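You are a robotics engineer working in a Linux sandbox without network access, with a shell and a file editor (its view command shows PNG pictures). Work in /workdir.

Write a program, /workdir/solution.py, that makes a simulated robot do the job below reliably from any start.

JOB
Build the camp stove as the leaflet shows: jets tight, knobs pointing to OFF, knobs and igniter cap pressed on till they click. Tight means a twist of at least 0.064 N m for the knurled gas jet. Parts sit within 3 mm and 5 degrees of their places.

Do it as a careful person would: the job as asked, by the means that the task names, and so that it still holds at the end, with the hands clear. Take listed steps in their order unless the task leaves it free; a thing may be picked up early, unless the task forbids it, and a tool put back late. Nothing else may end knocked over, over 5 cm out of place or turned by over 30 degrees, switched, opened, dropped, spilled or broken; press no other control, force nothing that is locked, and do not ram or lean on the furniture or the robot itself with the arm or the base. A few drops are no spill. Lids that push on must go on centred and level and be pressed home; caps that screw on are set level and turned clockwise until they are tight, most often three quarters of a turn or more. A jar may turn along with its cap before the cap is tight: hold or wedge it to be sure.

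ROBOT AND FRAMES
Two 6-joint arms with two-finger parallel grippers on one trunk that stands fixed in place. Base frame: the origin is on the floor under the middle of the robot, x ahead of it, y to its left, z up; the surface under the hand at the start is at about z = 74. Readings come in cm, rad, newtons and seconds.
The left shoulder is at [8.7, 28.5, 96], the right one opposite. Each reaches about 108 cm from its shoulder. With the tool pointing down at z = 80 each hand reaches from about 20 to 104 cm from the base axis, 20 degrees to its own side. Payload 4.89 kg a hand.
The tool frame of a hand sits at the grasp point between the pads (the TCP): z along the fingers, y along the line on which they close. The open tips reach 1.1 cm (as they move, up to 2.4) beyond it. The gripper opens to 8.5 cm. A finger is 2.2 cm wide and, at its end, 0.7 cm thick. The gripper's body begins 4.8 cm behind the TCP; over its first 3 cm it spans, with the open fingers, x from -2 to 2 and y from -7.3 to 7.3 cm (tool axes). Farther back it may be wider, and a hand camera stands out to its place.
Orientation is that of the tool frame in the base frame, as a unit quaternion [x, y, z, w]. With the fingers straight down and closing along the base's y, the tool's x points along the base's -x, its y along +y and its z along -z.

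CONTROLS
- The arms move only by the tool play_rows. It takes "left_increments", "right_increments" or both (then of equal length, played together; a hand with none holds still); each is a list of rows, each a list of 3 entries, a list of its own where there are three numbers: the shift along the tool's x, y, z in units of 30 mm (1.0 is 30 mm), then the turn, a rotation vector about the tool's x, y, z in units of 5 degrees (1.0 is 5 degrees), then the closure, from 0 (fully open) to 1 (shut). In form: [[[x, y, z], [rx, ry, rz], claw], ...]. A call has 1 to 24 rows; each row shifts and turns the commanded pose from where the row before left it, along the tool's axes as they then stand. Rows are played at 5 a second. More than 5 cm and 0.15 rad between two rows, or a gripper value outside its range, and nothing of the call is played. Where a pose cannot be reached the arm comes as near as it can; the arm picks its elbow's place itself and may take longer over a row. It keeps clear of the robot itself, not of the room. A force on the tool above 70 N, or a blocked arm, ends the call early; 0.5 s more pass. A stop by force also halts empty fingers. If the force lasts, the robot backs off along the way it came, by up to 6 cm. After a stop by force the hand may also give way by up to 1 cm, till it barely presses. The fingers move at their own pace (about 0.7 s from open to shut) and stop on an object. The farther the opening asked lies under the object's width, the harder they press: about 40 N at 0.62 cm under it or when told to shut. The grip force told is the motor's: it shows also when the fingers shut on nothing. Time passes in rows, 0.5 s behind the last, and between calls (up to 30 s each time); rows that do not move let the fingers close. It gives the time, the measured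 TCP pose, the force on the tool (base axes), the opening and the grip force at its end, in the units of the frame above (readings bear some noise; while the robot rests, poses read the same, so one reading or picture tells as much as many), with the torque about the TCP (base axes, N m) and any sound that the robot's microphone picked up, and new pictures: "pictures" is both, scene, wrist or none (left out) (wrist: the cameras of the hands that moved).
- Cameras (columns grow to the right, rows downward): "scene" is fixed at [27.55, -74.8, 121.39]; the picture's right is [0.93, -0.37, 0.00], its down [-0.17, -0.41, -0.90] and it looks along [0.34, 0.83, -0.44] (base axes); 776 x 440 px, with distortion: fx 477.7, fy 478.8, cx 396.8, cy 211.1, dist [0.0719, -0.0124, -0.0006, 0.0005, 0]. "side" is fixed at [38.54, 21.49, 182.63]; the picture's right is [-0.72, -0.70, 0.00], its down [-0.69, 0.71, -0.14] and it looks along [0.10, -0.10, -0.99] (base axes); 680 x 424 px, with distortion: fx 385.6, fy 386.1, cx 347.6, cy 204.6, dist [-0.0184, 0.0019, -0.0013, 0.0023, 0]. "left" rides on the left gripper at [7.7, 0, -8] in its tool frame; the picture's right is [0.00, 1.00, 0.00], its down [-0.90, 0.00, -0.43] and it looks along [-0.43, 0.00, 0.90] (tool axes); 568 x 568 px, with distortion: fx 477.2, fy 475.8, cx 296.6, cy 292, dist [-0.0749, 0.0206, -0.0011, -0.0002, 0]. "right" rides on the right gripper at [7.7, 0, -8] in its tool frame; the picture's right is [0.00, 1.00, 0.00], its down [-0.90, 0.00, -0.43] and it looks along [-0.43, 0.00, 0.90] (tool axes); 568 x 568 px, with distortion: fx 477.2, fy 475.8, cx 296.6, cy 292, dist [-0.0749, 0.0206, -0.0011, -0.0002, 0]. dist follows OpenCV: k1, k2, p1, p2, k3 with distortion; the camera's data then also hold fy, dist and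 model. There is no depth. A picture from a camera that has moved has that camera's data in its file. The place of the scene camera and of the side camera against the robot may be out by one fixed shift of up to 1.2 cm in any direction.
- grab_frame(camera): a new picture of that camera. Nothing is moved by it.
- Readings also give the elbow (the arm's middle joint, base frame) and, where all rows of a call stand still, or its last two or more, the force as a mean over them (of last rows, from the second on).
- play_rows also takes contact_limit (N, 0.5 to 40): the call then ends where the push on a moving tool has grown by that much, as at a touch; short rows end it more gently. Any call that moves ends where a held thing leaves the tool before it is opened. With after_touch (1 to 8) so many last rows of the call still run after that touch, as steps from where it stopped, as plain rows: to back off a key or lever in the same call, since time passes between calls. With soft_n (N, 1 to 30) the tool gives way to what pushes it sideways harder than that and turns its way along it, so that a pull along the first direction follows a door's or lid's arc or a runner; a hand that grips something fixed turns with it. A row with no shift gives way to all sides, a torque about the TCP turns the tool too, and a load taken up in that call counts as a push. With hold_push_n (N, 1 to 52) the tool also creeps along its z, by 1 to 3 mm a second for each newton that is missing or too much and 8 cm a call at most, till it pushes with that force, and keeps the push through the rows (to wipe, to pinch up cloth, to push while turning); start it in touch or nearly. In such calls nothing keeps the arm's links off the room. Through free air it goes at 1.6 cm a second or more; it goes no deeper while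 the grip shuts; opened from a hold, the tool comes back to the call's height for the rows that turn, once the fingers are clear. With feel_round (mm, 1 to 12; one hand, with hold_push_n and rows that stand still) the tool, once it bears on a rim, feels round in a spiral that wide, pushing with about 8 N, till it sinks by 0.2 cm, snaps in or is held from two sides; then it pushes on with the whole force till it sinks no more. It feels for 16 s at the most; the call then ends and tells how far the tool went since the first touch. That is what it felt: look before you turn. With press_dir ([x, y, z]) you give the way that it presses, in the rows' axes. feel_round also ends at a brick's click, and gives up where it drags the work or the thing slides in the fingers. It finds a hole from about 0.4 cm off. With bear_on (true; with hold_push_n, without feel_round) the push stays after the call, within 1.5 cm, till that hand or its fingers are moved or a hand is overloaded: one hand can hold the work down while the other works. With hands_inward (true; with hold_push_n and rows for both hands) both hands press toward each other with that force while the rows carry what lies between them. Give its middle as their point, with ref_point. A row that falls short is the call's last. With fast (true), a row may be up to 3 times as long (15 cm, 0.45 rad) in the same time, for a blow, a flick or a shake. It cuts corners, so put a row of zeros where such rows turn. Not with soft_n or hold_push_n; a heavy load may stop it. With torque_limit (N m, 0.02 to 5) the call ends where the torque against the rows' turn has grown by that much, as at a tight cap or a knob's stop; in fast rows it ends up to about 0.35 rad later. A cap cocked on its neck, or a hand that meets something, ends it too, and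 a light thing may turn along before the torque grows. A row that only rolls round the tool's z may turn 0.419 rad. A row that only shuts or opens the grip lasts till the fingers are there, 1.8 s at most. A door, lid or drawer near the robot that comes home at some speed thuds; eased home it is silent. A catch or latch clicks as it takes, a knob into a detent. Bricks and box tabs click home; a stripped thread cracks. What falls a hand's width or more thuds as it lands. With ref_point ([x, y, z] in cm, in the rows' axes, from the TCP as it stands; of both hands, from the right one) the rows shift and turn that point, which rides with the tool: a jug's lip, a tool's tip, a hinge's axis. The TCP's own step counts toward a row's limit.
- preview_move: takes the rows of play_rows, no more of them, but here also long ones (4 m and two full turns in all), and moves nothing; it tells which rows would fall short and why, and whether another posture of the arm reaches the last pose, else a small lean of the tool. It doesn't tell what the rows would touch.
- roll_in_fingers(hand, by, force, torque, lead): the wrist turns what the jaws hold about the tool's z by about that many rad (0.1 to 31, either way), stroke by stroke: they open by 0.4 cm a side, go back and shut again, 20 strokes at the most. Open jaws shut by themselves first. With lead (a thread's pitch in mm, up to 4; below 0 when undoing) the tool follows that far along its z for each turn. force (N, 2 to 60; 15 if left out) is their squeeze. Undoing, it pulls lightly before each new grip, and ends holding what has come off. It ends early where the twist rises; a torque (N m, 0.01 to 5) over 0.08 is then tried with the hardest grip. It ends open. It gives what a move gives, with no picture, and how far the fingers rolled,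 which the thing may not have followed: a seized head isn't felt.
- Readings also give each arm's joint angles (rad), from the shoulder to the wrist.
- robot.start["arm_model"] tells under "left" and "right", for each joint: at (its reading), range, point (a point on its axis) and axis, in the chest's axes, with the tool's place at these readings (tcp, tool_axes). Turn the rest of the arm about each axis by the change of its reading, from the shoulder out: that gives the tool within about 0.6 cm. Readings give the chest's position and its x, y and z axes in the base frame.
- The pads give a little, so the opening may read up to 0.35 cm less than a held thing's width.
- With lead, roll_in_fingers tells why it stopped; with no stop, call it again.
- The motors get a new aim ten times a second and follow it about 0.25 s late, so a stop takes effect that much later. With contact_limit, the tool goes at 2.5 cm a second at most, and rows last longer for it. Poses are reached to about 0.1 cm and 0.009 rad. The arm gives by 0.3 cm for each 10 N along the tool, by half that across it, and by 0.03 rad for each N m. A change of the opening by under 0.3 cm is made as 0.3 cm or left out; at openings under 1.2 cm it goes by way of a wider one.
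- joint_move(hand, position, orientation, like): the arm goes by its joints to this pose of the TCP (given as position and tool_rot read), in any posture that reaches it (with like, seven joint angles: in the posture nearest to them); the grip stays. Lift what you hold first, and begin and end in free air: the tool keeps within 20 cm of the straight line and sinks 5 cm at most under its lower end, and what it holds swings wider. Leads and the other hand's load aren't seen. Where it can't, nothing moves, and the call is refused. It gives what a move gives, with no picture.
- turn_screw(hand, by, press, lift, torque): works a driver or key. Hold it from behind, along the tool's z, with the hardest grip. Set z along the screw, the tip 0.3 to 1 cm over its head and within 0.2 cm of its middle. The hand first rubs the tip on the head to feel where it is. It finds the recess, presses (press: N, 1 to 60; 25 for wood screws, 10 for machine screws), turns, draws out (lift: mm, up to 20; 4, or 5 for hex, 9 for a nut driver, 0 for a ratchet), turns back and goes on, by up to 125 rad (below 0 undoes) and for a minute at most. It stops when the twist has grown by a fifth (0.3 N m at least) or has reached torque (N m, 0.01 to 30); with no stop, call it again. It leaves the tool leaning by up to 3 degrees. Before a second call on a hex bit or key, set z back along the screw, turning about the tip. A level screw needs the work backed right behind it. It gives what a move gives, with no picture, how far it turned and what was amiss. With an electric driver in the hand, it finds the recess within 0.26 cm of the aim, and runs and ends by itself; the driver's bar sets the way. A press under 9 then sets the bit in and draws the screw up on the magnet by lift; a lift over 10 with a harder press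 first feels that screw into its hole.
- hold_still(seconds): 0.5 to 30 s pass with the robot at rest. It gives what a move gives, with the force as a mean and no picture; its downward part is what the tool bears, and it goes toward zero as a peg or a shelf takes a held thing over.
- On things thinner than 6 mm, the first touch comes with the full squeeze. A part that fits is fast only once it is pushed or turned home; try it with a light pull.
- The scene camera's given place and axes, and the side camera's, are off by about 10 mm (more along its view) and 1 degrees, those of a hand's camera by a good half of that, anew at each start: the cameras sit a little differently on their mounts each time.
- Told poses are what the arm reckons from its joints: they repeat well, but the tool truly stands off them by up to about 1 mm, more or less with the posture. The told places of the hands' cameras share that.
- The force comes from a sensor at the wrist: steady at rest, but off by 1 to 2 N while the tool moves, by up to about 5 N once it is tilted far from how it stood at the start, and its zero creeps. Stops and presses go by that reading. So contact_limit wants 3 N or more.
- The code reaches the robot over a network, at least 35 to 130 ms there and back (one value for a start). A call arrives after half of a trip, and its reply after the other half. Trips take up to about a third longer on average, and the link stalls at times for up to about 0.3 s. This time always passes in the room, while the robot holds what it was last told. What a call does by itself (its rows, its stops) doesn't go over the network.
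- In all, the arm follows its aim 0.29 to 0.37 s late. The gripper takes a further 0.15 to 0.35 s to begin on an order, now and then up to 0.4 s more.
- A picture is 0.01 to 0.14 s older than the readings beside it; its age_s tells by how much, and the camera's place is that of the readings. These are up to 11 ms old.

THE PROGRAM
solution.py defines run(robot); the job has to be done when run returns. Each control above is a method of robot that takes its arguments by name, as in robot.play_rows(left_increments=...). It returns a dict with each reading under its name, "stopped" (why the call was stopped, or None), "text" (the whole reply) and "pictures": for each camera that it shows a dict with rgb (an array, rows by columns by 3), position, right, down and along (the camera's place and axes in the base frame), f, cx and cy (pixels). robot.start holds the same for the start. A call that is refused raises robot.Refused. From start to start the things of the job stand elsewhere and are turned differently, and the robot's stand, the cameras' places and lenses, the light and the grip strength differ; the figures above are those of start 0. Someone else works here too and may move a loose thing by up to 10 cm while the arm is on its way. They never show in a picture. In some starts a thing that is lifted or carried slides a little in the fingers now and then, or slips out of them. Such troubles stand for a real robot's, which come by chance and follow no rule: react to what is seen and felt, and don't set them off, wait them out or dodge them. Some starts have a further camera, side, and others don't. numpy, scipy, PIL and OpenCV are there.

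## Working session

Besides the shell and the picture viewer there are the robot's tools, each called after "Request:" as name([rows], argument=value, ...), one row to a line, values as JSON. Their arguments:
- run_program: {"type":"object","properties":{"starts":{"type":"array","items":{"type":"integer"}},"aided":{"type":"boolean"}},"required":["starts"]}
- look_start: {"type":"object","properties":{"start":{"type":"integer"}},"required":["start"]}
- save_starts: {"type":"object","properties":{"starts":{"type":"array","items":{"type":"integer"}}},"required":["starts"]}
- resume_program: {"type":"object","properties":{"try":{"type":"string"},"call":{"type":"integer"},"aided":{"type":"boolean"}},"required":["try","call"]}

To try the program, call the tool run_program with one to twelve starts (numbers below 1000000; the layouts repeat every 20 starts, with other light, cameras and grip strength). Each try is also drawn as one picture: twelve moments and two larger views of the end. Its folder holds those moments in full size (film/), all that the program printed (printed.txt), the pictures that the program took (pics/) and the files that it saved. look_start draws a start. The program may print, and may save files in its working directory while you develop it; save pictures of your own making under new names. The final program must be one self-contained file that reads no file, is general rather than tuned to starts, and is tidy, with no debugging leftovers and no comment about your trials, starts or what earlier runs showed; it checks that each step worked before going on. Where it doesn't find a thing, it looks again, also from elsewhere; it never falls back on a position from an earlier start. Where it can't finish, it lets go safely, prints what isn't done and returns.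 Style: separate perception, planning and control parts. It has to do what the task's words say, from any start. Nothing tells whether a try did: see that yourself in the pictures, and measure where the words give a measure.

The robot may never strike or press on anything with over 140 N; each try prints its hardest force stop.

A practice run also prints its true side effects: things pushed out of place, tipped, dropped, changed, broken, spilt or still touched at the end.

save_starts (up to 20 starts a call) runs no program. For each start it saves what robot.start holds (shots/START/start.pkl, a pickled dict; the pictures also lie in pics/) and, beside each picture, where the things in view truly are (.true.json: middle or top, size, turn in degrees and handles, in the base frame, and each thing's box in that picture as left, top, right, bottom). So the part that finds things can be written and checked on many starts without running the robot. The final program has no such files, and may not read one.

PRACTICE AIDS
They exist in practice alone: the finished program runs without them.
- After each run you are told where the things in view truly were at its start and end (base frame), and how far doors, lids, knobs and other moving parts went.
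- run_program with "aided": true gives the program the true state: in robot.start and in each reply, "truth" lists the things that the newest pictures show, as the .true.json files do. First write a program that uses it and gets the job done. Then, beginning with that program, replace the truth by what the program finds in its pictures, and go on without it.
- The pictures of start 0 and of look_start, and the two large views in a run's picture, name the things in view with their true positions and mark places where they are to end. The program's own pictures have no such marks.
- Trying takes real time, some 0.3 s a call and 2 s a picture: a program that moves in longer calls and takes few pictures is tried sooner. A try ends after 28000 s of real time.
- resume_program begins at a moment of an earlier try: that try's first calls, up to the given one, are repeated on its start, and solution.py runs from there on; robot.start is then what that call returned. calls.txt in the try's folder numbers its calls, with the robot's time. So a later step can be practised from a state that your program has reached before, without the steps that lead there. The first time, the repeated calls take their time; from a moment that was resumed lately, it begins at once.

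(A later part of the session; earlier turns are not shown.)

```bash
cd /workdir; sed -n 1,360p dev/p4_control.py
```

```text
# ======================================================================= control

class Setback(Exception):
    """Something did not go as planned; the step may be tried again."""


class Impasse(Exception):
    """The job can't be finished."""


class Hand:
    """One arm with its gripper and its camera."""

    def __init__(self, robot, side, scene):
        self.robot, self.side, self.scene = robot, side, scene
        kinematics = Kinematics(robot.start['arm_model'][side], np.array(robot.start['chest position']))
        self.planner = Planner(side, kinematics, scene)
        self.camera = Camera()
        self.sign = 1 if side == 'left' else -1
        self.rest = shift(43, 46 * self.sign, 117) @ TOOL_DOWN
        self.bias = np.zeros(3)   # added to told places, so that both arms agree on where things are
        self.opening = FULL_OPENING
        self.load = None          # the held part, posed in the tool's frame
        self.grips = None         # the sort of grip that holds it
        self.heard = ''
        self.read(robot.start)
        self.aim, self.samples = self.pose, 1

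    def read(self, reply):
        side = self.side
        self.pose = shift(*(self.bias + reply[side + '_position']))
        self.pose[:3, :3] = Rotation.from_quat(reply[side + '_tool_rot']).as_matrix()
        self.width = reply[side + '_gripper_width']
        self.force = np.array(reply.get(side + '_mean force', reply[side + '_ft_force']))
        self.torque = np.array(reply[side + '_moment'])
        self.heard += str(reply.get('heard', ''))

    def rebase(self, offset):
        self.bias = self.bias + offset
        self.pose, self.aim = shift(*offset) @ self.pose, shift(*offset) @ self.aim

    @property
    def held(self):
        """The held part as it stands in the room."""
        return Thing(self.load.kind, self.pose @ self.load.pose)

    @property
    def shape(self):
        return np.vstack([hand_shape(self.opening)] + ([load_shape(self.load)] if self.load else []))

    def play(self, path, **options):
        """Go through the tool poses, one a row. True if a limit in the options ended the move."""
        claw = float(np.clip(1 - self.opening / FULL_OPENING, 0, 1))
        for first in range(0, len(path), 24):
            poses = [self.aim] + list(path[first:first + 24])
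            steps = [untwist(inv(a) @ b).round(6) for a, b in zip(poses, poses[1:])]
            rows = [[(step[:3] / 3).tolist(), (step[3:] / 5).tolist(), claw] for step in steps]
            try:
                reply = self.robot.play_rows(**{self.side + '_increments': rows}, **options)
            except self.robot.Refused as refusal:
                raise Setback('a move was refused: %s' % refusal) from None
            self.read(reply)
            self.aim, stop = poses[-1], reply['stopped'] or ''
            if stop:
                self.aim, self.samples = (nearest_on(poses, self.pose), 2) if "row's line" in stop else (self.pose, 1)
            if self.load and ('left the tool' in stop or self.width < 0.5 * self.grips.width):
                self.scene.lose(self.held)
                self.load = None
                raise Setback('the part slipped out of the fingers')
            if stop and not options:
                raise Setback(stop)
            if stop:
                return True
        return False

    def follow(self, path):
        """Go along a path in free air, come to rest, and learn from the reading where the arm is aimed."""
        self.play(list(path) + [path[-1]])
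        error = untwist(inv(self.aim) @ self.pose)
        astray = norm(error[:3]) > 0.25 or norm(error[3:]) > 1.5
        self.samples = 1 if astray else min(self.samples + 1, 8)
        self.aim = self.aim @ twist(error / self.samples)
        return not astray

    def move(self, goal):
        if not self.follow(glide(self.aim, goal)) and not self.follow(glide(self.aim, goal)):
            raise Setback('the arm fell short of its aim')

    def rise(self, height):
        self.move(self.planner.within_reach(raised(self.aim, height)))

    def back_off(self, distance):
        self.move(self.planner.within_reach(backed_off(self.aim, distance)))

    def travel(self, goal):
        if norm(untwist(inv(self.aim) @ goal)) < 0.1:
            return
        path = self.planner.route(self.aim, goal, self.shape)
        if path is None:
            raise Setback('there is no clear way')
        if not self.follow(path):
            self.move(goal)

    def feel(self, goal, step, limit):
        """Go straight to the goal in short rows. True if something was touched on the way."""
        return self.play(glide(self.aim, goal, stride=step), contact_limit=limit)

    def feel_for_hole(self):
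        self.play([self.aim] * 2, hold_push_n=8, feel_round=3, press_dir=(-self.aim[2, :3]).round(4).tolist())
        self.aim, self.samples = self.pose, 1

    def walled_in(self, across):
        """Whether the load meets a wall close by on both sides."""
        start, pushes = self.aim, []
        for side in (1, -1):
            self.play([shift(*0.2 * side * across + 0.1 * Z) @ start] * 3)
            pushes.append(self.force @ across)
        self.play([start] * 2)
        return pushes[1] - pushes[0] > 5

    def rub(self, across, size):
        """Bear lightly on the rim of a slot and rub to and fro across it, in lanes side by side."""
        start, axes = self.aim, np.column_stack([np.cross(across, Z), across, Z])
        offsets = [(0, 0)] + [(lane * size / 2.5, (-1) ** index * across * size)
                              for index, lane in enumerate((0, 1, -1, 2, -2)) for across in (-1, -0.33, 0.33, 1)] + [(0, 0)] * 3
        self.play([shift(*(axes @ (x, y, 0) - 0.13 * Z)) @ start for x, y in offsets])

    def ease(self, free_force):
        """Step aside by as much as the arm is bent sideways."""
        push = (self.force - free_force) * (1, 1, 0)
        if norm(push) > 1:
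            self.play([shift(*push / max(30, norm(push) / 0.25)) @ self.aim] * 3)

    def wait(self, rows=1):
        self.play([self.aim] * rows)

    def grip(self, opening):
        if opening != self.opening:
            self.opening = opening
            self.wait()

    def close_on(self, part, carry):
        """Shut the fingers on a part; the pads line it up with themselves."""
        width = carry.grips.width
        self.grip(max(width - 0.8, 0))
        if not max(0.7 * width - 0.05, width - 0.4) < self.width < width + 0.2:
            raise Setback('the fingers did not close on the %s' % part.kind.name)
        offset = untwist(inv(self.pose) @ carry.source @ carry.grasp) * (1, 0, 1, 0, 1, 0)
        self.load, self.grips = Thing(part.kind, twist(offset) @ inv(carry.grasp)), carry.grips
        self.scene.loose.remove(part)

    def release(self):
        """Open the fingers; returns the part as it was left."""
        part, self.load = self.held, None
        self.grip(self.grips.release)
        return part

    def mean_twist(self, count):
        """The torque about the vertical, as a mean over several readings."""
        total = 0.0
        for _ in range(count):
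            self.wait()
            total += self.torque[2]
        return total / count

    def look(self):
        picture = self.robot.grab_frame(camera=self.side)['pictures'][self.side]
        return View(dict(picture, position=self.bias + picture['position']), self.camera, self.pose, self.width)

    def look_at(self, target, direction, distance, size, near, loyalty=1.0):
        tool = self.planner.viewpoint(target, direction, distance, size, near, self.shape, loyalty)
        if tool is None:
            raise Setback('there is no place to look from')
        self.travel(tool)
        return self.look()


def nearest_on(poses, pose):
    """The pose on a path that is nearest to a given one."""
    weights, options = np.array([1, 1, 1, 0.05, 0.05, 0.05]), []
    for a, b in zip(poses, poses[1:]):
        step, got = untwist(inv(a) @ b), untwist(inv(a) @ pose)
        share = np.clip((got * weights) @ (step * weights) / (norm(step * weights) ** 2 + 1e-12), 0, 1)
        options.append((norm((got - share * step) * weights), a @ twist(share * step)))
    return min(options, key=lambda option: option[0])[1]


class Builder:
    """Does the job: looks the table over, then fits the parts in the leaflet's order."""
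    ATTEMPTS = 12   # for each part

    def __init__(self, robot):
        self.scene = Scene()
        self.hands = {side: Hand(robot, side, self.scene) for side in ('left', 'right')}
        self.planners = [hand.planner for hand in self.hands.values()]
        self.active = self.hands['left']
        self.goal = None      # where the part in work is to go
        self.trouble = None   # the last setback, until it has been made good
        for hand, other in itertools.permutations(self.hands.values()):
            _, _, points, radii = other.planner.spheres(other.rest[None], other.shape)
            spheres = np.column_stack([points[0], radii + 4])[radii > 1.5]
            hand.planner.other_arm = np.vstack([spheres, np.r_[other.rest[:3, 3], 11]])

    def use(self, side):
        """The hand on that side, with the other one out of its way."""
        if self.active.side != side:
            self.active.travel(self.active.rest)
            self.active = self.hands[side]
        return self.active

    # ---- getting to know the table

    def survey(self, side, inward=0):
        hand, views = self.use(side), []
        for x, y in ((43, 46), (68, 42), (68, 14), (43, 14)):
            hand.travel(shift(x + inward * np.sign(55 - x), (y - inward) * hand.sign, 117) @ turn(Z, 5 * inward * hand.sign) @ TOOL_DOWN)
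            views.append(hand.look())
        return views

    def find_furnishings(self, surveys):
        """Enter the stove, the leaflet and the racks into the scene. True if they were all seen clearly."""
        scene, views = self.scene, surveys['left'] + surveys['right']
        scene.fixtures, scene.loose, scene.lost = [], [], []
        pose, merit = find_stove(views, scene.level)
        for side, hand in self.hands.items():
            better = calibrate(hand.camera, surveys[side], pose)
            pose = pose if better is None else better
        scene.stove = [Thing(kind, pose) for kind in (CASE, FITTINGS, PINS)]
        merits = [support(scene.stove[1], views, [])]
        scene.fixtures.append(Thing(LEAFLET, find_leaflet(views, scene.level, scene.screens())[0]))
        for kind, plates in RACKS.items():
            layout = [Thing(plate, slot) for plate, slot in zip(plates, SLOTS)]
            rack, plates, merit = find_rack(views, scene.level, kind, layout, scene.screens())
            scene.fixtures.append(rack)
            scene.loose += plates
            merits.append(merit)
        return min(merits) > 0.3

    def explore(self):
        scene, surveys = self.scene, {side: [] for side in self.hands}
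        for hand in self.hands.values():
            hand.rise(hand.rest[2, 3] - hand.aim[2, 3])
            hand.move(hand.rest)
        for inward in (0, 6, 12):
            for side, hand in self.hands.items():
                surveys[side] += self.survey(side, inward)
                hand.camera.balance(surveys[side])
            if self.find_furnishings(surveys):
                break
        else:
            raise Impasse('the stove and its racks are not to be seen')
        self.calibrate_hand('right', surveys['right'], leads=True)
        self.calibrate_hand('left', surveys['left'], leads=False)
        views = surveys['left'] + surveys['right']
        for rack in scene.racks:
            scene.place(rack, fit(rack, views, RACK_SCOPE, scene.screens())[0])
        found = find_standing(views, [kind for kind, _ in STEPS if not kind.flat], scene.level, scene.screens())
        for kind, seats in STEPS:
            if not kind.flat:
                parts = [part for part, merit in found if part.kind is kind and merit > 0.35][:len(seats)]
                scene.loose += parts
                scene.lost += [Thing(kind, scene.stove_pose) for _ in seats[len(parts):]]
        scene.mark_area()

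    def calibrate_hand(self, side, survey, leads):
        """Touch the deck to learn its height, then look at it from all round to learn the camera's seat."""
        hand, scene = self.use(side), self.scene
        spots = np.array([scene.stove_pose @ shift(x, y, 2) for x in (-13, 13) for y in (-5.3, 5.8)])
        tools = (spots[:, None] @ YAWS @ TOOL_DOWN @ shift(z=-tip_reach(0))).reshape(-1, 4, 4)
        costs = hand.planner.costs(tools, hand_shape(0)) + hand.planner.costs(raised(tools, -1.6), hand_shape(0), scene.bases())
        if np.isfinite(costs.min()):
            hand.grip(0)
            hand.travel(tools[costs.argmin()])
            if hand.feel(raised(hand.aim, -3.5), 0.2, 4):
                hand.rebase(Z * (scene.stove_pose[2, 3] + tip_reach(0) - hand.pose[2, 3]))
            hand.rise(4)
            hand.grip(FULL_OPENING)
        views = []
        for yaw, distance in ((-100, 19), (-100, 33), (0, 33), (0, 19), (100, 19), (100, 33)):
            near = turn(Z, yaw) @ TOOL_DOWN
            direction = (near @ CAMERA_ON_TOOL)[:3, 2]
            with suppress(Setback):
                views.append(hand.look_at(scene.stove_pose[:3, 3], unit(direction - 0.6 * Z), distance, 5, near, 3))
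        pose = calibrate(hand.camera, views + survey, scene.stove_pose)
        if pose is None:
            raise Setback('the stove is not where it seemed to be')
        if leads:
            scene.place(scene.stove[0], pose)
        else:
            hand.rebase(scene.stove_pose[:3, 3] - pose[:3, 3])

    # ---- looking again

    def look_around(self, spot, distance=36, size=13, slant=0.5):
        """Views of a spot from above and from four sides."""
        hand, views = self.use('left' if spot[1] > 0 else 'right'), []
        hand.grip(FULL_OPENING)
        for side in (0 * X, X, Y, -X, -Y):
            with suppress(Setback):
                views.append(hand.look_at(spot, unit(slant * side - Z), distance, size, hand.aim, 0.5))
        if len(views) < 2:
            raise Setback('there is no place to look from')
        return views

    def review(self, views):
        """Bring the scene up to date; loose parts that are no longer where they were count as lost."""
        scene, fittings = self.scene, self.scene.stove[1]
        if in_sight(fittings, views, scene.screens(), 0.3):
            pose, merit = fit(fittings, views, (1, 1, 0, 0, 0, 2), scene.screens())
            if merit < 0.3:
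                pose, merit = find_stove(views, scene.level)
            if merit > 0.3:
                scene.place(fittings, pose)
        for rack in scene.racks:
            layout = [Thing(plate.kind, inv(rack.pose) @ upright(plate.pose)) for plate in scene.plates_in(rack) if scene.stands(plate)]
            if in_sight(rack, views, scene.screens(), 0.3):
                pose, merit = fit(rack, views, RACK_SCOPE, scene.screens())
                if merit < 0.25 and layout:
                    others = [thing for thing in scene.screens() if thing not in [rack] + scene.plates_in(rack)]
                    found, _, merit = find_rack(views, scene.level, rack.kind, layout, others)
                    pose = found.pose
                if merit > 0.3:
                    scene.place(rack, pose)
        for part in [part for part in scene.loose if in_sight(part, views, scene.screens(), 0.5)]:
            if part.kind.flat and scene.stands(part):
                pose, merit = fit_in_slot(part, views, scene.screens())
            else:
                pose, merit = fit(part, views, (0.3, 0.3, 0, 0, 0, 0), scene.screens())
            part.pose = pose
            if merit < 0.3:
                scene.lose(part)

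    def search(self, lost, views, centre):
        """Look for a lost part in these views, and make sure of it from close by. True if it was found."""
        scene, kind = self.scene, lost.kind
        likely = [lost.pose] + [scene.stove_pose @ seat for seat in dict(STEPS)[kind]] + (scene.free_slots(lost) if kind.flat else [])
        part, merit = find_anywhere(kind, views, np.r_[centre[:2], scene.level], likely, scene.screens())
        if merit < 0.25:
            return False
        scene.loose.append(part)
        try:
            views = self.look_around(part.middle, 15 + 1.3 * kind.radius, kind.radius + 0.5, 0.7)
        finally:
            scene.loose.remove(part)
        part, merit = find_anywhere(kind, views, np.r_[part.middle[:2], scene.level], [part.pose], scene.screens())
        if merit > 0.33:
            scene.settle(part)
            scene.loose.append(part)
            scene.lost.remove(lost)
        return merit > 0.33

    def find_lost(self, spots=()):
        """Look over these spots and where the lost parts were last, then farther afield until none is missing."""
        scene, spots = self.scene, list(spots)
        grid = [scene.stove_pose[:3, 3] + (x, y, 0) for x in (-20, 8) for y in (-42, -14, 14, 42)]
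        for distance in (36, 29):
            visited = []
            while spots or scene.lost:
```

```bash
cd /workdir; sed -n 361,720p dev/p4_control.py
```

```text
                last = [part.middle for part in scene.lost]
                options = spots + last + sorted(grid, key=lambda spot: norm(spot - (last + spots)[0]))
                options, spots = [spot for spot in options if all(norm((spot - done)[:2]) > 8 for done in visited)], []
                if not options:
                    break
                visited.append(np.r_[options[0][:2], scene.level + 3])
                views = self.look_around(visited[-1], distance)
                self.review(views)
                for lost in list(scene.lost):
                    self.search(lost, views, visited[-1])
        if scene.lost:
            raise Impasse('the %s is nowhere to be seen' % scene.lost[0].kind.name)

    # ---- taking a part and putting it by

    def choose(self, kind, goals):
        """The next part with its goal and carry: fallen ones first, else so that good carries are left for the others."""
        scene = self.scene
        parts = [part for part in scene.loose if part.kind is kind]
        for part, goal in itertools.product(parts, goals):
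            if seated(part, goal):
                part.pose = goal
                return part, goal, plan_usual(self.planners, part, goal)
        for part in parts:
            if not scene.stands(part):
                return part, goals[0], plan_rescue(self.planners, part, goals[0])
        carries = [[plan_usual(self.planners, part, goal) for goal in goals] for part in parts]
        order = min(itertools.permutations(range(len(parts))),
                    key=lambda order: sum(min(carries[i][j].cost, 99) * (0.9 ** j) for j, i in enumerate(order[:len(goals)])))
        part, carry = parts[order[0]], carries[order[0]][0]
        return part, goals[0], carry if carry.side else plan_rescue(self.planners, part, goals[0])

    def locate(self, hand, part, near):
        """Measure from close by where a standing part is."""
        kind, scene, screens = part.kind, self.scene, self.scene.screens()
        top = part.pose[:3, 3] + kind.high[2] * Z
        if kind.flat:
            views = [hand.look_at(top, unit(side * 0.3 * part.pose[:3, 1] - Z), 22, 8, near) for side in (1, -1)]
            rack = scene.rack_under(part)
            pose, merit = fit(rack, views, RACK_SCOPE, screens)
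            if merit > 0.25:
                scene.place(rack, pose)
            pose, merit = fit_in_slot(part, views, screens)
        else:
            views = [hand.look_at(top, -Z, 16, kind.high[0] + 1, near, 0.3)]
            pose, merit = fit(part, views, (1.5, 1.5, 0, 0, 0, 0), screens)
        if kind is KNOB and merit > 0.3:
            pose, merit = read_arrow(pose, views, [thing for thing in screens if thing is not part])
        if merit < 0.27:
            scene.lose(part)
            raise Setback('the %s is not where it was' % kind.name)
        part.pose = pose

    def reach_round(self, hand, part, carry):
        """Bring the open fingers to either side of a part, with a last look that it is still there."""
        kind, tool, screens = part.kind, carry.source @ carry.grasp, self.scene.screens()
        hand.grip(carry.grips.opening)
        hand.travel(backed_off(tool, approach_height(kind)))
        if carry.grips.usual and not seated(part, carry.goal):
            if fit(part, [hand.look()], (0.3, 0.3, 0, 5 * kind.flat, 0, 0), screens)[1] < 0.2:
                self.scene.lose(part)
                raise Setback('the %s is not where it was' % kind.name)
        if hand.feel(tool, 0.5, 6) and norm(hand.pose[:3, 3] - tool[:3, 3]) > 0.25:
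            raise Setback('something is under the fingers')

    def lift(self, hand):
        """Lift the held part with care; it may be caught on something."""
        if hand.feel(hand.planner.within_reach(raised(hand.aim, approach_height(hand.load.kind))), 0.5, 7):
            raise Setback('the %s is caught' % hand.load.kind.name)

    def put_by(self, hand, goal):
        """Leave the held part in a slot or on the table."""
        scene, kind = self.scene, hand.load.kind
        rack = scene.rack_under(Thing(kind, goal))
        if rack:
            self.set_on(hand, rack, inv(rack.pose) @ goal, SLOT_DEPTH)
        else:
            hand.travel(raised(goal, approach_height(kind)) @ inv(hand.load.pose))
            hand.feel(raised(goal, 0.8) @ inv(hand.load.pose), 0.5, 4)
            hand.feel(raised(goal, -0.6) @ inv(hand.load.pose), 0.15, 3)
        part = hand.release()
        scene.settle(part)
        (scene.loose if scene.stands(part) else scene.lost).append(part)
        hand.wait(3)
        hand.back_off(approach_height(kind))

    def park(self, hand):
        """Get rid of the held part: at a stopover if one can be reached, else on whatever is beneath it."""
        with suppress(Setback):
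            self.lift(hand)
            for goals, extra in stopovers(self.planners, hand.held, self.goal):
                costs = leave_costs(hand.planner, hand.held, hand.grips, inv(hand.load.pose)[None], goals)[:, 0] + extra
                if np.isfinite(costs.min()):
                    return self.put_by(hand, goals[costs.argmin()])
        if hand.load:
            hand.feel(raised(hand.aim, self.scene.level - hand.aim[2, 3]), 0.3, 4)
            self.scene.lose(hand.release())

    # ---- fitting it

    def set_on(self, hand, holder, seat, entry):
        """Lower the held part into its seat on the stove or a rack, feeling for the way in if it catches."""
        kind, scene = hand.load.kind, self.scene

        def tool_at(height):
            return raised(holder.pose @ seat, height) @ inv(hand.load.pose)

        hand.travel(tool_at(approach_height(kind)))
        pose, merit = fit(holder, [hand.look()], (0.3, 0.3, 0, 0, 0, 0.3), scene.screens() + [hand.held], upright(holder.pose @ seat))
        if merit > 0.25:
            scene.place(holder, pose)
        hand.move(tool_at(entry + 0.8))
        free_force, across = hand.force, (holder.pose @ seat)[:3, 1]
        for attempt in range(6 if kind.flat else 3):
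            hand.feel(tool_at(-0.4), *((0.08, 3) if kind.flat else (0.15, 4)))
            height = hand.held.pose[2, 3] - (holder.pose @ seat)[2, 3]
            if height < kind.rest + (0.12 if kind is JET else 0.2):
                break
            if not kind.flat:
                if attempt < 2:
                    hand.feel_for_hole()
            elif attempt and height < entry - 0.15 and hand.walled_in(across):
                break
            elif attempt == 5:
                raise Setback('the %s does not go into its slot' % kind.name)
            else:
                hand.rub(across, 0.2 + 0.05 * attempt)
                hand.ease(free_force)
        if kind.flat:
            hand.wait(2)
            hand.ease(free_force)

    def screw_in(self, hand):
        """Run the held jet down its stud stroke by stroke, then tighten it by the torque at the wrist."""
        axis, shut, turned = hand.held.pose, hand.opening, 0.0
        close, shape = self.scene.bases(), hand_shape(hand.grips.release, JET.width)

        def arc(angle):
            count = int(np.ceil(abs(angle) / 8))
            return [axis @ turn(Z, angle * share) @ inv(axis) @ hand.aim for share in np.arange(1, count + 1) / count]

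        slack = [hand.mean_twist(2)]
        while turned < 7 * 360:
            stroke, start = hand.planner.swing(axis, hand.aim, shape, close, -1), hand.aim
            if stroke and hand.play(arc(-stroke), torque_limit=0.06):
                for _ in range(min(14, hand.planner.swing(axis, hand.aim, shape, close, -1) // 3)):
                    if hand.torque[2] - np.mean(slack) > 0.06 and hand.mean_twist(5) - np.mean(slack) > 0.082:
                        return
                    hand.play(arc(-3))
                stroke = -heading(hand.aim @ inv(start)) % 360
            turned += max(stroke, 30)
            hand.grip(hand.grips.release)
            back = hand.planner.swing(axis, hand.aim, shape, close, 1)
            if back:
                hand.follow(arc(back))
            sunk = hand.held.pose[2, 3] - self.scene.stove_pose[2, 3] - max(JET.rest - turned / 3600, 0)
            hand.play([raised(hand.aim, -np.clip(sunk, 0, 0.2))])
            slack.append((hand.torque[2] + hand.mean_twist(1)) / 2)
            hand.grip(shut)
            if abs(hand.width - JET.width) > 0.25:
                raise Setback('the jet fell off its stud')
        raise Setback('the jet does not get tight')

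    def press_home(self, hand, part, low):
        """Press a part that has been set on its pin with the shut fingertips until it clicks."""
        hand.grip(0)
        hand.move(raised(low, part.kind.high[2] + 0.6))
        rest, hand.heard = hand.force[2], ''
        hand.feel(raised(hand.aim, -2.2), 0.2, 4)
        tip = moved(hand.pose, hand_shape(0)[:, :3])[:, 2].min() - part.pose[2, 3]
        if abs(tip - part.kind.high[2] - part.kind.rest) < 0.45:
            for _ in range(9):
                if 'snap' in hand.heard or 'click' in hand.heard or hand.force[2] - rest > 52:
                    return
                hand.play([raised(hand.aim, -0.15), raised(hand.aim, -0.3)])
        self.scene.lose(part)
        raise Setback('the %s does not go onto its pin' % part.kind.name)

    def inspect(self, hand, part):
        """Look down on the part that was just left; returns how far it is from its seat, as a twist."""
        views, others = [hand.look()], [thing for thing in self.scene.screens() if thing is not part]
        pose, merit = fit(part, views, (0.3, 0.1, 0, 8, 0, 0) if part.kind.flat else (0.6, 0.6, 0, 0, 0, 0), others)
        if part.kind is KNOB:
            pose = read_arrow(pose, views, others)[0]
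        error = untwist(inv(part.pose) @ pose)
        if merit < 0.2 or norm(error[:3]) > 0.3 or abs(error[5]) > 3:
            self.scene.lose(part)
            raise Setback('the %s is not on its seat' % part.kind.name)
        return error

    def straighten(self, hand, part):
        """Close the fingers round a plate without gripping it, so that it settles upright on its foot."""
        low, opening = hand.aim, hand.opening
        for _ in range(8):
            hand.move(low)
            hand.grip(part.kind.width + 0.2)
            hand.wait(2)
            hand.grip(opening)
            hand.back_off(approach_height(part.kind))
            tilt = self.inspect(hand, part)[3]
            if abs(tilt) < 1.8:
                return
            low = shift(*0.025 * np.sign(tilt) * part.pose[:3, 1]) @ low

    def bring(self, part, carry):
        """Take a part and leave it where the carry says. True if that is its seat."""
        scene, kind, hand = self.scene, part.kind, self.use(carry.side)
        in_place = seated(part, self.goal)
        self.reach_round(hand, part, carry)
        if in_place and kind is not JET:
            return True
        hand.close_on(part, carry)
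        seat = inv(scene.stove_pose) @ carry.goal
        if not in_place:
            if carry.grips.usual:
                hand.rise(approach_height(kind))
            else:
                self.lift(hand)
            if not seated(Thing(kind, carry.goal), self.goal):
                self.put_by(hand, carry.goal)
                return False
            self.set_on(hand, scene.stove[1], seat, kind.entry)
        if kind is JET:
            self.screw_in(hand)
        part.pose = scene.stove_pose @ seat
        scene.loose.append(part)
        hand.release()
        return True

    def install(self, kind, seats):
        """One go at the next part: it is fitted, or at least put where it is better to take."""
        scene = self.scene
        part, self.goal, carry = self.choose(kind, [scene.stove_pose @ seat for seat in seats])
        if carry.side and carry.grips.usual and not seated(part, self.goal):
            hand = self.use(carry.side)
            hand.grip(carry.grips.opening)
            self.locate(hand, part, carry.source @ carry.grasp)
            carry = plan_usual([hand.planner], part, self.goal)
            carry = carry if carry.side else plan_rescue(self.planners, part, self.goal)
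        if not carry.side:
            scene.lose(part)
            raise Setback('the %s is out of reach' % kind.name)
        if not self.bring(part, carry):
            return
        hand = self.active
        low = hand.aim
        if kind.flat and carry.grips.usual:
            self.straighten(hand, part)
        elif kind.flat:
            return hand.back_off(approach_height(kind))
        elif kind is not JET:
            hand.back_off(approach_height(kind))
            hand.grip(carry.grips.opening)
            self.inspect(hand, part)
        if kind in (CAP, KNOB):
            self.press_home(hand, part, low)
        scene.loose.remove(part)
        scene.fitted.append(part)
        hand.move(backed_off(low, approach_height(kind)))

    # ---- the job

    def clear_away(self):
        """Empty the hand at work and lift it clear."""
        hand = self.active
        if hand.load:
            self.park(hand)
        elif hand.width > hand.opening + 0.15:
            hand.grip(min(hand.width + 1.0, FULL_OPENING))
        if hand.aim[2, 3] < self.scene.level + 22:
            with suppress(Setback):
                hand.back_off(3)
                hand.rise(max(self.scene.level + 24 - hand.aim[2, 3], 0))

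    def attempt(self, count, action, *arguments):
        """Make good the last setback, then do an action; the more attempts it takes, the more the plans vary."""
        for planner in self.planners:
            planner.variety = min(0.5 * count, 3)
        try:
            spot = self.active.pose[:3, 3]
            if self.trouble or self.scene.lost:
                self.clear_away()
                self.find_lost([] if self.scene.lost else [spot])
            self.trouble = None
            return action(*arguments)
        except Setback as setback:
            self.trouble = setback

    def fill(self, kind, seats):
        """Keep at a step of the leaflet until all its seats are filled."""
        count, before = 0, None
        while empty := self.scene.empty(kind, seats):
            count, before = count + 1 if len(empty) == before else 0, len(empty)
            if count == self.ATTEMPTS:
                raise Impasse('a %s could not be fitted: %s' % (kind.name, self.trouble or 'there is no good grip'))
            self.attempt(count, self.install, kind, empty)

    def misfits(self):
        """The covers and plates that are not as they should be, each with its error, or None if it isn't seen."""
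        scene, found = self.scene, {}
        for burner in BURNERS:
            views = self.look_around((scene.stove_pose @ burner @ shift(burner[0, 3] / 4, 0, 3))[:3, 3], 32, 12, 0.55)
            self.review(views)
            for part in scene.fitted:
                if (part.kind.flat or part.kind is COVER) and (inv(scene.stove_pose) @ part.pose)[0, 3] * burner[0, 3] > 0 \
                        and in_sight(part, views, scene.screens(), 0.3):
                    scope = (0.3, 0.15, 0.9, 8, 3, 1) if part.kind.flat else (0.5, 0.5, 0.5, 0, 0, 0)
                    pose, merit = fit(part, views, scope, scene.screens())
                    error = untwist(inv(part.pose) @ pose)
                    if merit < 0.22 or norm(error[:3]) > 0.4 or np.abs(error[3:]).max() > 2.3:
                        found[part] = error if merit > 0.22 else None
        return found

    def check_stove(self, steps):
        """See that what is fitted has stayed so. Plates that haven't are first straightened, then fitted anew."""
        scene = self.scene
        for count in range(7):
            misfits = self.attempt(count, self.misfits)
            if misfits == {}:
                return
            for part, error in (misfits or {}).items():
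                if part.kind.flat and error is not None and (count < 2 or norm(error[:3]) < 0.4):
                    scene.fitted.remove(part)
                    scene.loose.append(part)
                else:
                    scene.lose(part)
            for kind, seats in steps:
                self.fill(kind, seats)
        raise Impasse('not all parts stay straight in their places')

    def build(self):
        for last in (False, False, True):
            try:
                self.explore()
                break
            except Setback as setback:
                if last:
                    raise Impasse('the table could not be looked over: %s' % setback) from None
        for done, (kind, seats) in enumerate(STEPS, 1):
            self.fill(kind, seats)
            if kind in (SHORT_BAR, SHIELD):
                self.check_stove(STEPS[:done])

    def withdraw(self):
        with suppress(Setback):
            self.clear_away()
            self.active.travel(self.active.rest)


def run(robot):
    builder = Builder(robot)
    try:
        builder.build()
    except Impasse as impasse:
        missing = ['%d x %s' % (len(empty), kind.name) for kind, seats in STEPS if (empty := builder.scene.empty(kind, seats))]
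        print('The stove is not finished: %s. Not fitted: %s.' % (impasse, ', '.join(missing) or 'nothing'))
    builder.withdraw()
```

```bash
cd /workdir; cat dev/hook.py; cat dev/mock.py; cat dev/build.sh dev/lg.sh dev/v.py dev/off.py
```

```text
# ---------------------------------------------------------------- dev hook
import os, sys, time, pickle, traceback, copyreg
np.set_printoptions(precision=2, suppress=True, linewidth=250)
_LOG = open('log.txt', 'w', buffering=1); _S = dict(calls=0, clock=0, views=0, depth=0, t0=time.time(), B=None)
_KINDS = {k.name: k for k in list(globals().values()) if isinstance(k, Kind)}
def log(*a): print('%4d %6.1f' % (_S['calls'], _S['clock']), ' ' * _S['depth'], *a, file=_LOG)
def p6(p): return np.r_[p[:3, 3], lean(p) if p[2, 2] > 0 else 180 - lean(p), heading(p)]
def dump_things(ts): return [(t.kind.name, t.pose.copy()) for t in ts]
class Spy:
    def __init__(s, r): s.r, s.start, s.Refused = r, r.start, r.Refused
    def __getattr__(s, n):
        def f(**k):
            _S['calls'] += 1
            rep = getattr(s.r, n)(**k); _S['clock'] = rep.get('clock', _S['clock'])
            if rep.get('stopped') and 'as much as was asked' not in rep['stopped']: log('STOP', rep['stopped'][:150])
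            extra = [l for l in rep['text'].split('\n') if not l.startswith(('left', 'right', 'chest', 'clock', 'stopped')) and n != 'grab_frame']
            if extra: log('TEXT', extra)
            _S['text'] = [l for l in rep['text'].split('\n') if not l.startswith(('left_', 'right_', 'chest', 'clock')) and 'joints allow' not in l]
            return rep
        return f
def wrap(owner, name, after=None, before=None):
    get = (lambda: owner[name]) if isinstance(owner, dict) else (lambda: getattr(owner, name))
    f = get()
    def g(*a, **k):
        if before: before(*a, **k)
        _S['depth'] += 1
        try: r = f(*a, **k)
        finally: _S['depth'] -= 1
        if after: after(r, *a, **k)
        return r
    owner.__setitem__(name, g) if isinstance(owner, dict) else setattr(owner, name, g)
def _look(v, h):
    _S['views'] += 1; v.id = _S['views']
    pickle.dump(dict(png=cv2.imencode('.png', v.raw)[1], matrix=v.matrix, dist=v.distortion, told=v.told, tool=v.tool, width=h.width, side=h.side,
                     correction=h.camera.correction, white=h.camera.white, things=dump_things(h.scene.things()),
                     held=dump_things([h.held]) if h.load else [], calls=_S['calls']), open('v%03d.pkl' % v.id, 'wb'))
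wrap(Hand, 'look', _look)
def _fit(r, thing, views, scope, *a, **k):
    caller = sys._getframe(2)
    if isinstance(caller.f_locals.get('self'), Builder) or caller.f_code.co_name == 'fit_in_slot' and len(views) < 4:
        about = a[1] if len(a) > 1 and a[1] is not None else thing.pose
        log('fit', caller.f_code.co_name, thing.kind.name, 'v', [v.id for v in views], 'd', untwist(inv(about) @ r[0] @ inv(thing.pose) @ about), 'merit %.2f' % r[1])
wrap(globals(), 'fit', _fit)
wrap(globals(), 'calibrate', lambda r, c, v, s: log('calibrate', untwist(c.correction), None if r is None else p6(r)))
for _n in ('find_stove', 'find_leaflet', 'read_arrow'):
    wrap(globals(), _n, lambda r, *a, _n=_n, **k: log(_n, p6(r[0]), '%.2f' % r[1]))
wrap(globals(), 'find_rack', lambda r, *a, **k: log('find_rack', p6(r[0].pose), '%.2f' % r[2]))
wrap(globals(), 'find_standing', lambda r, *a, **k: log('standing', ' '.join('%s(%.1f,%.1f)%.2f' % (t.kind.name.split()[-1], *t.pose[:2, 3], m) for t, m in r[:14])))
def _h(h): return '%.2f' % (h.held.pose[2, 3] - h.scene.stove_pose[2, 3]) if h.load else 'z%.2f' % h.pose[2, 3]
wrap(Hand, 'lower', lambda r, h, g, *a: log('lower', r, 'left', (inv(h.scene.stove_pose) @ h.pose)[:3, 3] - (inv(h.scene.stove_pose) @ g)[:3, 3], 'h', _h(h), 'f', h.force))
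wrap(Hand, 'feel_for_hole', lambda r, h: log('feel h', _h(h), 'at', (inv(h.scene.stove_pose) @ h.held.pose)[:3, 3]))
wrap(Hand, 'rub', lambda r, h, f, s: log('rub h', _h(h), 'f', h.force @ f[:3, :3], 'm', h.torque @ f[:3, :3]))
wrap(Hand, 'rebase', lambda r, h, o: log('rebase', h.side, o))
wrap(Hand, 'mean_twist', lambda r, h, n: log('twist %.3f' % r, n, _h(h), 'w', h.width))
wrap(Hand, 'follow', lambda r, h, p: r or log('ASTRAY', p6(p[-1]), p6(h.pose), _S['text']))
wrap(Planner, 'swing', lambda r, *a: log('swing', r, a[-1]))
def _take(b, h, part, c):
    log('take', h.side, 'from', p6(c.source @ c.grasp), 'to', p6(c.goal @ c.grasp), 'cost %.1f' % c.cost)
def _inhand(h, v, tag):
    about = h.pose @ shift(z=1.5)
    p, m = fit(h.held, [v], (0.5, 0, 0.7, 0, 10, 0), h.scene.screens(), about)
    log('inhand', tag, 'v', v.id, untwist(inv(about) @ p @ inv(h.held.pose) @ about), '%.2f' % m, 'w', h.width)
wrap(Builder, 'take', lambda r, b, h, *a: _inhand(h, h.look(), 'lift'), _take)
wrap(Builder, 'track_stove', lambda r, b, h, v, n: h.load and _inhand(h, v, 'over'))
wrap(Builder, 'press_home', lambda r, b, h, p: log('pressed', h.force, h.heard))
def save_state(b, tag):
    st = dict(calls=_S['calls'], scene={k: dump_things(getattr(b.scene, k)) for k in ('stove', 'fixtures', 'loose', 'fitted')},
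              hands={s: dict(correction=h.camera.correction, white=h.camera.white, slack=h.camera.slack, bias=h.bias, aim=h.aim, opening=h.opening) for s, h in b.hands.items()})
    pickle.dump(st, open('state_%d.pkl' % _S['calls'], 'wb'))
def _fit_one(b, kind, seats):
    save_state(b, ''); log('=====', kind.name, len(seats), 'real %.0f' % (time.time() - _S['t0']))
    n = len(b.scene.fitted)
    for attempt in range(1):
        try: return b.install(kind, seats)
        except Setback as e:
            log('SETBACK', e); print('SETBACK', kind.name, len(seats), e)
            for h in b.hands.values():
                if norm(h.aim[:3, 3] - h.rest[:3, 3]) > 1:
                    at = h.pose[:3, 3].copy(); at[2] = 76
                    try:
                        b.let_go(h); h.grip(8.5); v = h.look_at(at, -Z, 38, 15, h.aim); log('after', v.id)
                    except Setback as e: log('SETBACK2', e)
Builder.fit_one = _fit_one
def run(robot):
    try: Builder(Spy(robot)).build()
    except Exception: log(traceback.format_exc()); print(traceback.format_exc()[-600:])
    log('end real %.0f cpu %.0f' % (time.time() - _S['t0'], time.process_time()))
"""Kinematic stand-in for the robot: real survey pictures for explore, perception stubbed afterwards."""
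import sys,os,pickle,time,traceback; sys.path.insert(0,'/workdir/dev')
import main; from main import *
np.set_printoptions(precision=2,suppress=True,linewidth=200)
class Fake:
    def __init__(s,n):
        s.n=n; s.start=pickle.load(open(f'/workdir/shots/{n}/start.pkl','rb')); s.T={}; s.w={}; s.rows=0; s.calls=0; s.pics=0; s.B=None; s.spin=0
        for h in ('left','right'):
            s.T[h]=shift(*s.start[h+'_position'])@TOOL_DOWN; s.w[h]=8.5
    def rep(s,stop=None,heard=''):
        r=dict(stopped=stop,text='',heard=heard)
        for h in s.T:
            r.update({h+'_position':list(s.T[h][:3,3]),h+'_tool_rot':Rotation.from_matrix(s.T[h][:3,:3]).as_quat(),h+'_gripper_width':s.w[h],h+'_ft_force':[0,0,0],h+'_moment':[0,0,.15*(s.spin>1400 and s.w[h]<1.5)]})
        return r
    def play_rows(s,**k):
        s.calls+=1; h='left' if 'left_increments' in k else 'right'; rows=k[h+'_increments']; assert 0<len(rows)<=24; s.rows+=len(rows)
        H=s.B.hands[h]
        for a,b,c in rows:
            assert norm(a)*3<5 and np.radians(norm(b)*5)<.15,(a,b)
            s.T[h]=s.T[h]@twist(np.r_[np.array(a)*3,np.array(b)*5]); w=8.5*(1-c)
            res=H.planner.kinematics.solve(s.T[h][None])[0][0]
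            if res<-.3: print('   out of reach',res)
            if w<s.w[h]-.01 and s.want is not None and abs(w-max(s.want.width-.8,0))<.01: w=s.want.width
            elif s.want is not None and abs(s.w[h]-s.want.width)<.001 and w<s.w[h]: w=s.w[h]
            s.w[h]=w
            if 'torque_limit' in k:
                s.spin+=abs(b[2])*5
                if s.spin>1400: return s.rep("row's line")
        if 'contact_limit' in k and s.w[h]<.1: return s.rep("row's line",'snap')
        return s.rep()
    want=None
    def grab_frame(s,camera):
        s.pics+=1; return dict(pictures={camera:s.start['pictures'][camera]})
def scene_for(n):
    f=f'/tmp/scene{n}.pkl'
    if not os.path.exists(f):
        from off import pk
        cams,S=pickle.load(open(f'/tmp/sv{n}.pkl','rb')); sc=Scene(); S[2,3]=78.8; sc.place_stove(S)
        A=[pk(f'/workdir/runs/010_start{n}/sv_{h}{i}.pkl',cams[h]) for h in 'lr' for i in range(4)]
        sc.fixtures.append(Thing(LEAFLET,find_leaflet(A,74,sc.screens())[0]))
        for rack,kinds in ((SHIELD_RACK,[SHIELD]*4),(BAR_RACK,[SHORT_BAR,LONG_BAR]*2)):
            pose,plates,_=find_rack(A,74,[Thing(*p) for p in zip(kinds,SLOTS)],sc.screens()); sc.fixtures.append(Thing(rack,pose)); sc.loose+=[Thing(k,upright(p)) for k,p in zip(kinds,plates)]
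        F=find_standing(A,[k for k,_ in STEPS if not k.flat],74,sc.screens())
        for kind,seats in STEPS: sc.loose+=[p for p,m in F if p.kind is kind and m>.35][:len(seats)]
        pickle.dump({k:[(t.kind.name,t.pose) for t in getattr(sc,k)] for k in ('stove','fixtures','loose')},open(f,'wb'))
    K={k.name:k for k in vars(main).values() if isinstance(k,Kind)}
    return {k:[Thing(K[a],b) for a,b in v] for k,v in pickle.load(open(f,'rb')).items()}
if __name__=='__main__':
    SC={int(n):scene_for(int(n)) for n in sys.argv[1:]}
    main.fit=lambda t,*a,**k:(t.pose,.5); main.read_arrow=lambda p,*a:(p@turn(Z,np.random.uniform(0,360)),.8); main.calibrate=lambda c,v,s:s
    for n,sc in SC.items():
        t=time.time(); F=Fake(n); B=F.B=Builder(F)
        for hand in B.hands.values(): hand.rise(hand.rest[2,3]-hand.aim[2,3]); hand.move(hand.rest)
        for s in B.hands: B.survey(s)
        vars(B.scene).update(sc)
        try:
            B.calibrate_hand('right',[],True); B.calibrate_hand('left',[],False)
        except Setback as e: print('cal',e)
        for h in B.hands.values(): h.rebase(-h.bias)
        print(n,'explored',F.rows,F.calls,round(time.time()-t))
        for kind,seats in STEPS:
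            for i in range(len(seats)):
                F.want=kind; F.spin=0
                try: B.install(kind,seats[i:])
                except Setback as e:
                    print('  ',kind.name,i,e,[f.name for f in traceback.extract_tb(e.__traceback__)][2:])
                    for h in B.hands.values(): B.let_go(h) if norm(h.aim[:3,3]-h.rest[:3,3])>1 else 0
        print(n,'rows',F.rows,'calls',F.calls,'pics',F.pics,'sim',F.rows/5+F.calls*.6,'cpu',round(time.time()-t))
cd /workdir/dev; cat p1_geometry.py p2_perception.py $(ls p3_planning.py p4_control.py 2>/dev/null) > main.py
if [ "$1" = final ]; then cp main.py ../solution.py; elif [ -n "$1" ]; then cat main.py hook.py $([ "$1" = dev ] || echo $1) > ../solution.py; fi
grep -v -E "swing|twist|track_stove|lower False|inhand lift|rebase|calibrate|find_|standing" $1 | sed -e 's/  */ /g' -e 's/stopped in row [0-9]* //' -e 's/; the commanded.*//' -e 's/-\?0\. /0 /g' -e 's/\( 0\)\{3,\} *\]/]/' | cut -c1-130
import sys; sys.path.insert(0,'/workdir/dev')
from off import *
# usage: v.py scale cols run:id[:n] ...   (n = no overlay)
ims=[]
for a in sys.argv[3:]:
    r,i,*o=a.split(':'); r=r if '_' in r else r.replace('/','_start'); v=vw(r,int(i)); T=[t for t in v.things+v.held if t.kind not in (PINS,CASE)]
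    im=draw(v,[] if o else [t for t in T if edges_in_sight(t,[v],[])],v.things+v.held,scale=float(sys.argv[1]),gain=1.2); cv2.putText(im,a,(2,14),0,.5,(0,255,255)); ims.append(im)
grid(ims,int(sys.argv[2]))
import sys,pickle,json,glob,time; sys.path.insert(0,'/workdir/dev')
from main import *
np.set_printoptions(precision=2,suppress=True,linewidth=200)
def pk(f,cam,w=8.5):
    d=pickle.load(open(f,'rb')); T=shift(*d['p']); T[:3,:3]=d['R']; return View(d['pic'],cam,T,w)
def truth(s): return json.load(open(glob.glob(f'/workdir/shots/{s%20}/pics/*side.true.json')[0]))['things']
def draw(view,things,others=(),scale=1,crop=None,gain=1.):
    im=cv2.resize(np.clip(view.raw[...,::-1]*gain,0,255).astype(np.uint8),None,fx=scale,fy=scale,interpolation=cv2.INTER_CUBIC)
    for t in things:
        e=expected_edges(t,view,[o for o in others if o is not t])
        for p in e.pixels: cv2.circle(im,tuple(np.round(((p+.5)*scale-.5)*8).astype(int)),6,(255,0,255),-1,cv2.LINE_AA,3)
    if crop:
        c=((view.project(things[0].middle[None])[0]+.5)*scale); im=cv2.getRectSubPix(im,(crop,crop),(float(round(c[0])),float(round(c[1]))))
    return im
def grid(ims,cols,f='/tmp/g.png'):
    ims=list(ims); h=max(i.shape[0] for i in ims); w=max(i.shape[1] for i in ims)
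    ims=[cv2.copyMakeBorder(i,0,h-i.shape[0],0,w-i.shape[1],cv2.BORDER_CONSTANT) for i in ims]
    while len(ims)%cols: ims.append(ims[0]*0)
    cv2.imwrite(f,np.vstack([np.hstack(ims[i:i+cols]) for i in range(0,len(ims),cols)]))
import main as _m
KINDS={k.name:k for k in vars(_m).values() if isinstance(k,Kind)}
def vw(run,i):
    d=pickle.load(open(f'/workdir/runs/{run}/v{i:03d}.pkl','rb')); c=Camera(); c.correction,c.white,c.slack=d['correction'],d['white'],.15
    M=d['matrix']; T=d['told']
    v=View(dict(rgb=cv2.imdecode(d['png'],1),f=M[0,0],fy=M[1,1],cx=M[0,2],cy=M[1,2],dist=d['dist'],right=T[:3,0],down=T[:3,1],along=T[:3,2],position=T[:3,3]),c,d['tool'],d['width'])
    v.things=[Thing(KINDS[a],b) for a,b in d['things'][1:] if a in KINDS]; v.held=[Thing(KINDS[a],b) for a,b in d['held']]; v.id=i
    return v
def near(v,kind,p=None):
    p=v.tool[:3,3] if p is None else p
    return min((t for t in v.things if t.kind is kind),key=lambda t:norm(t.middle-p))
```

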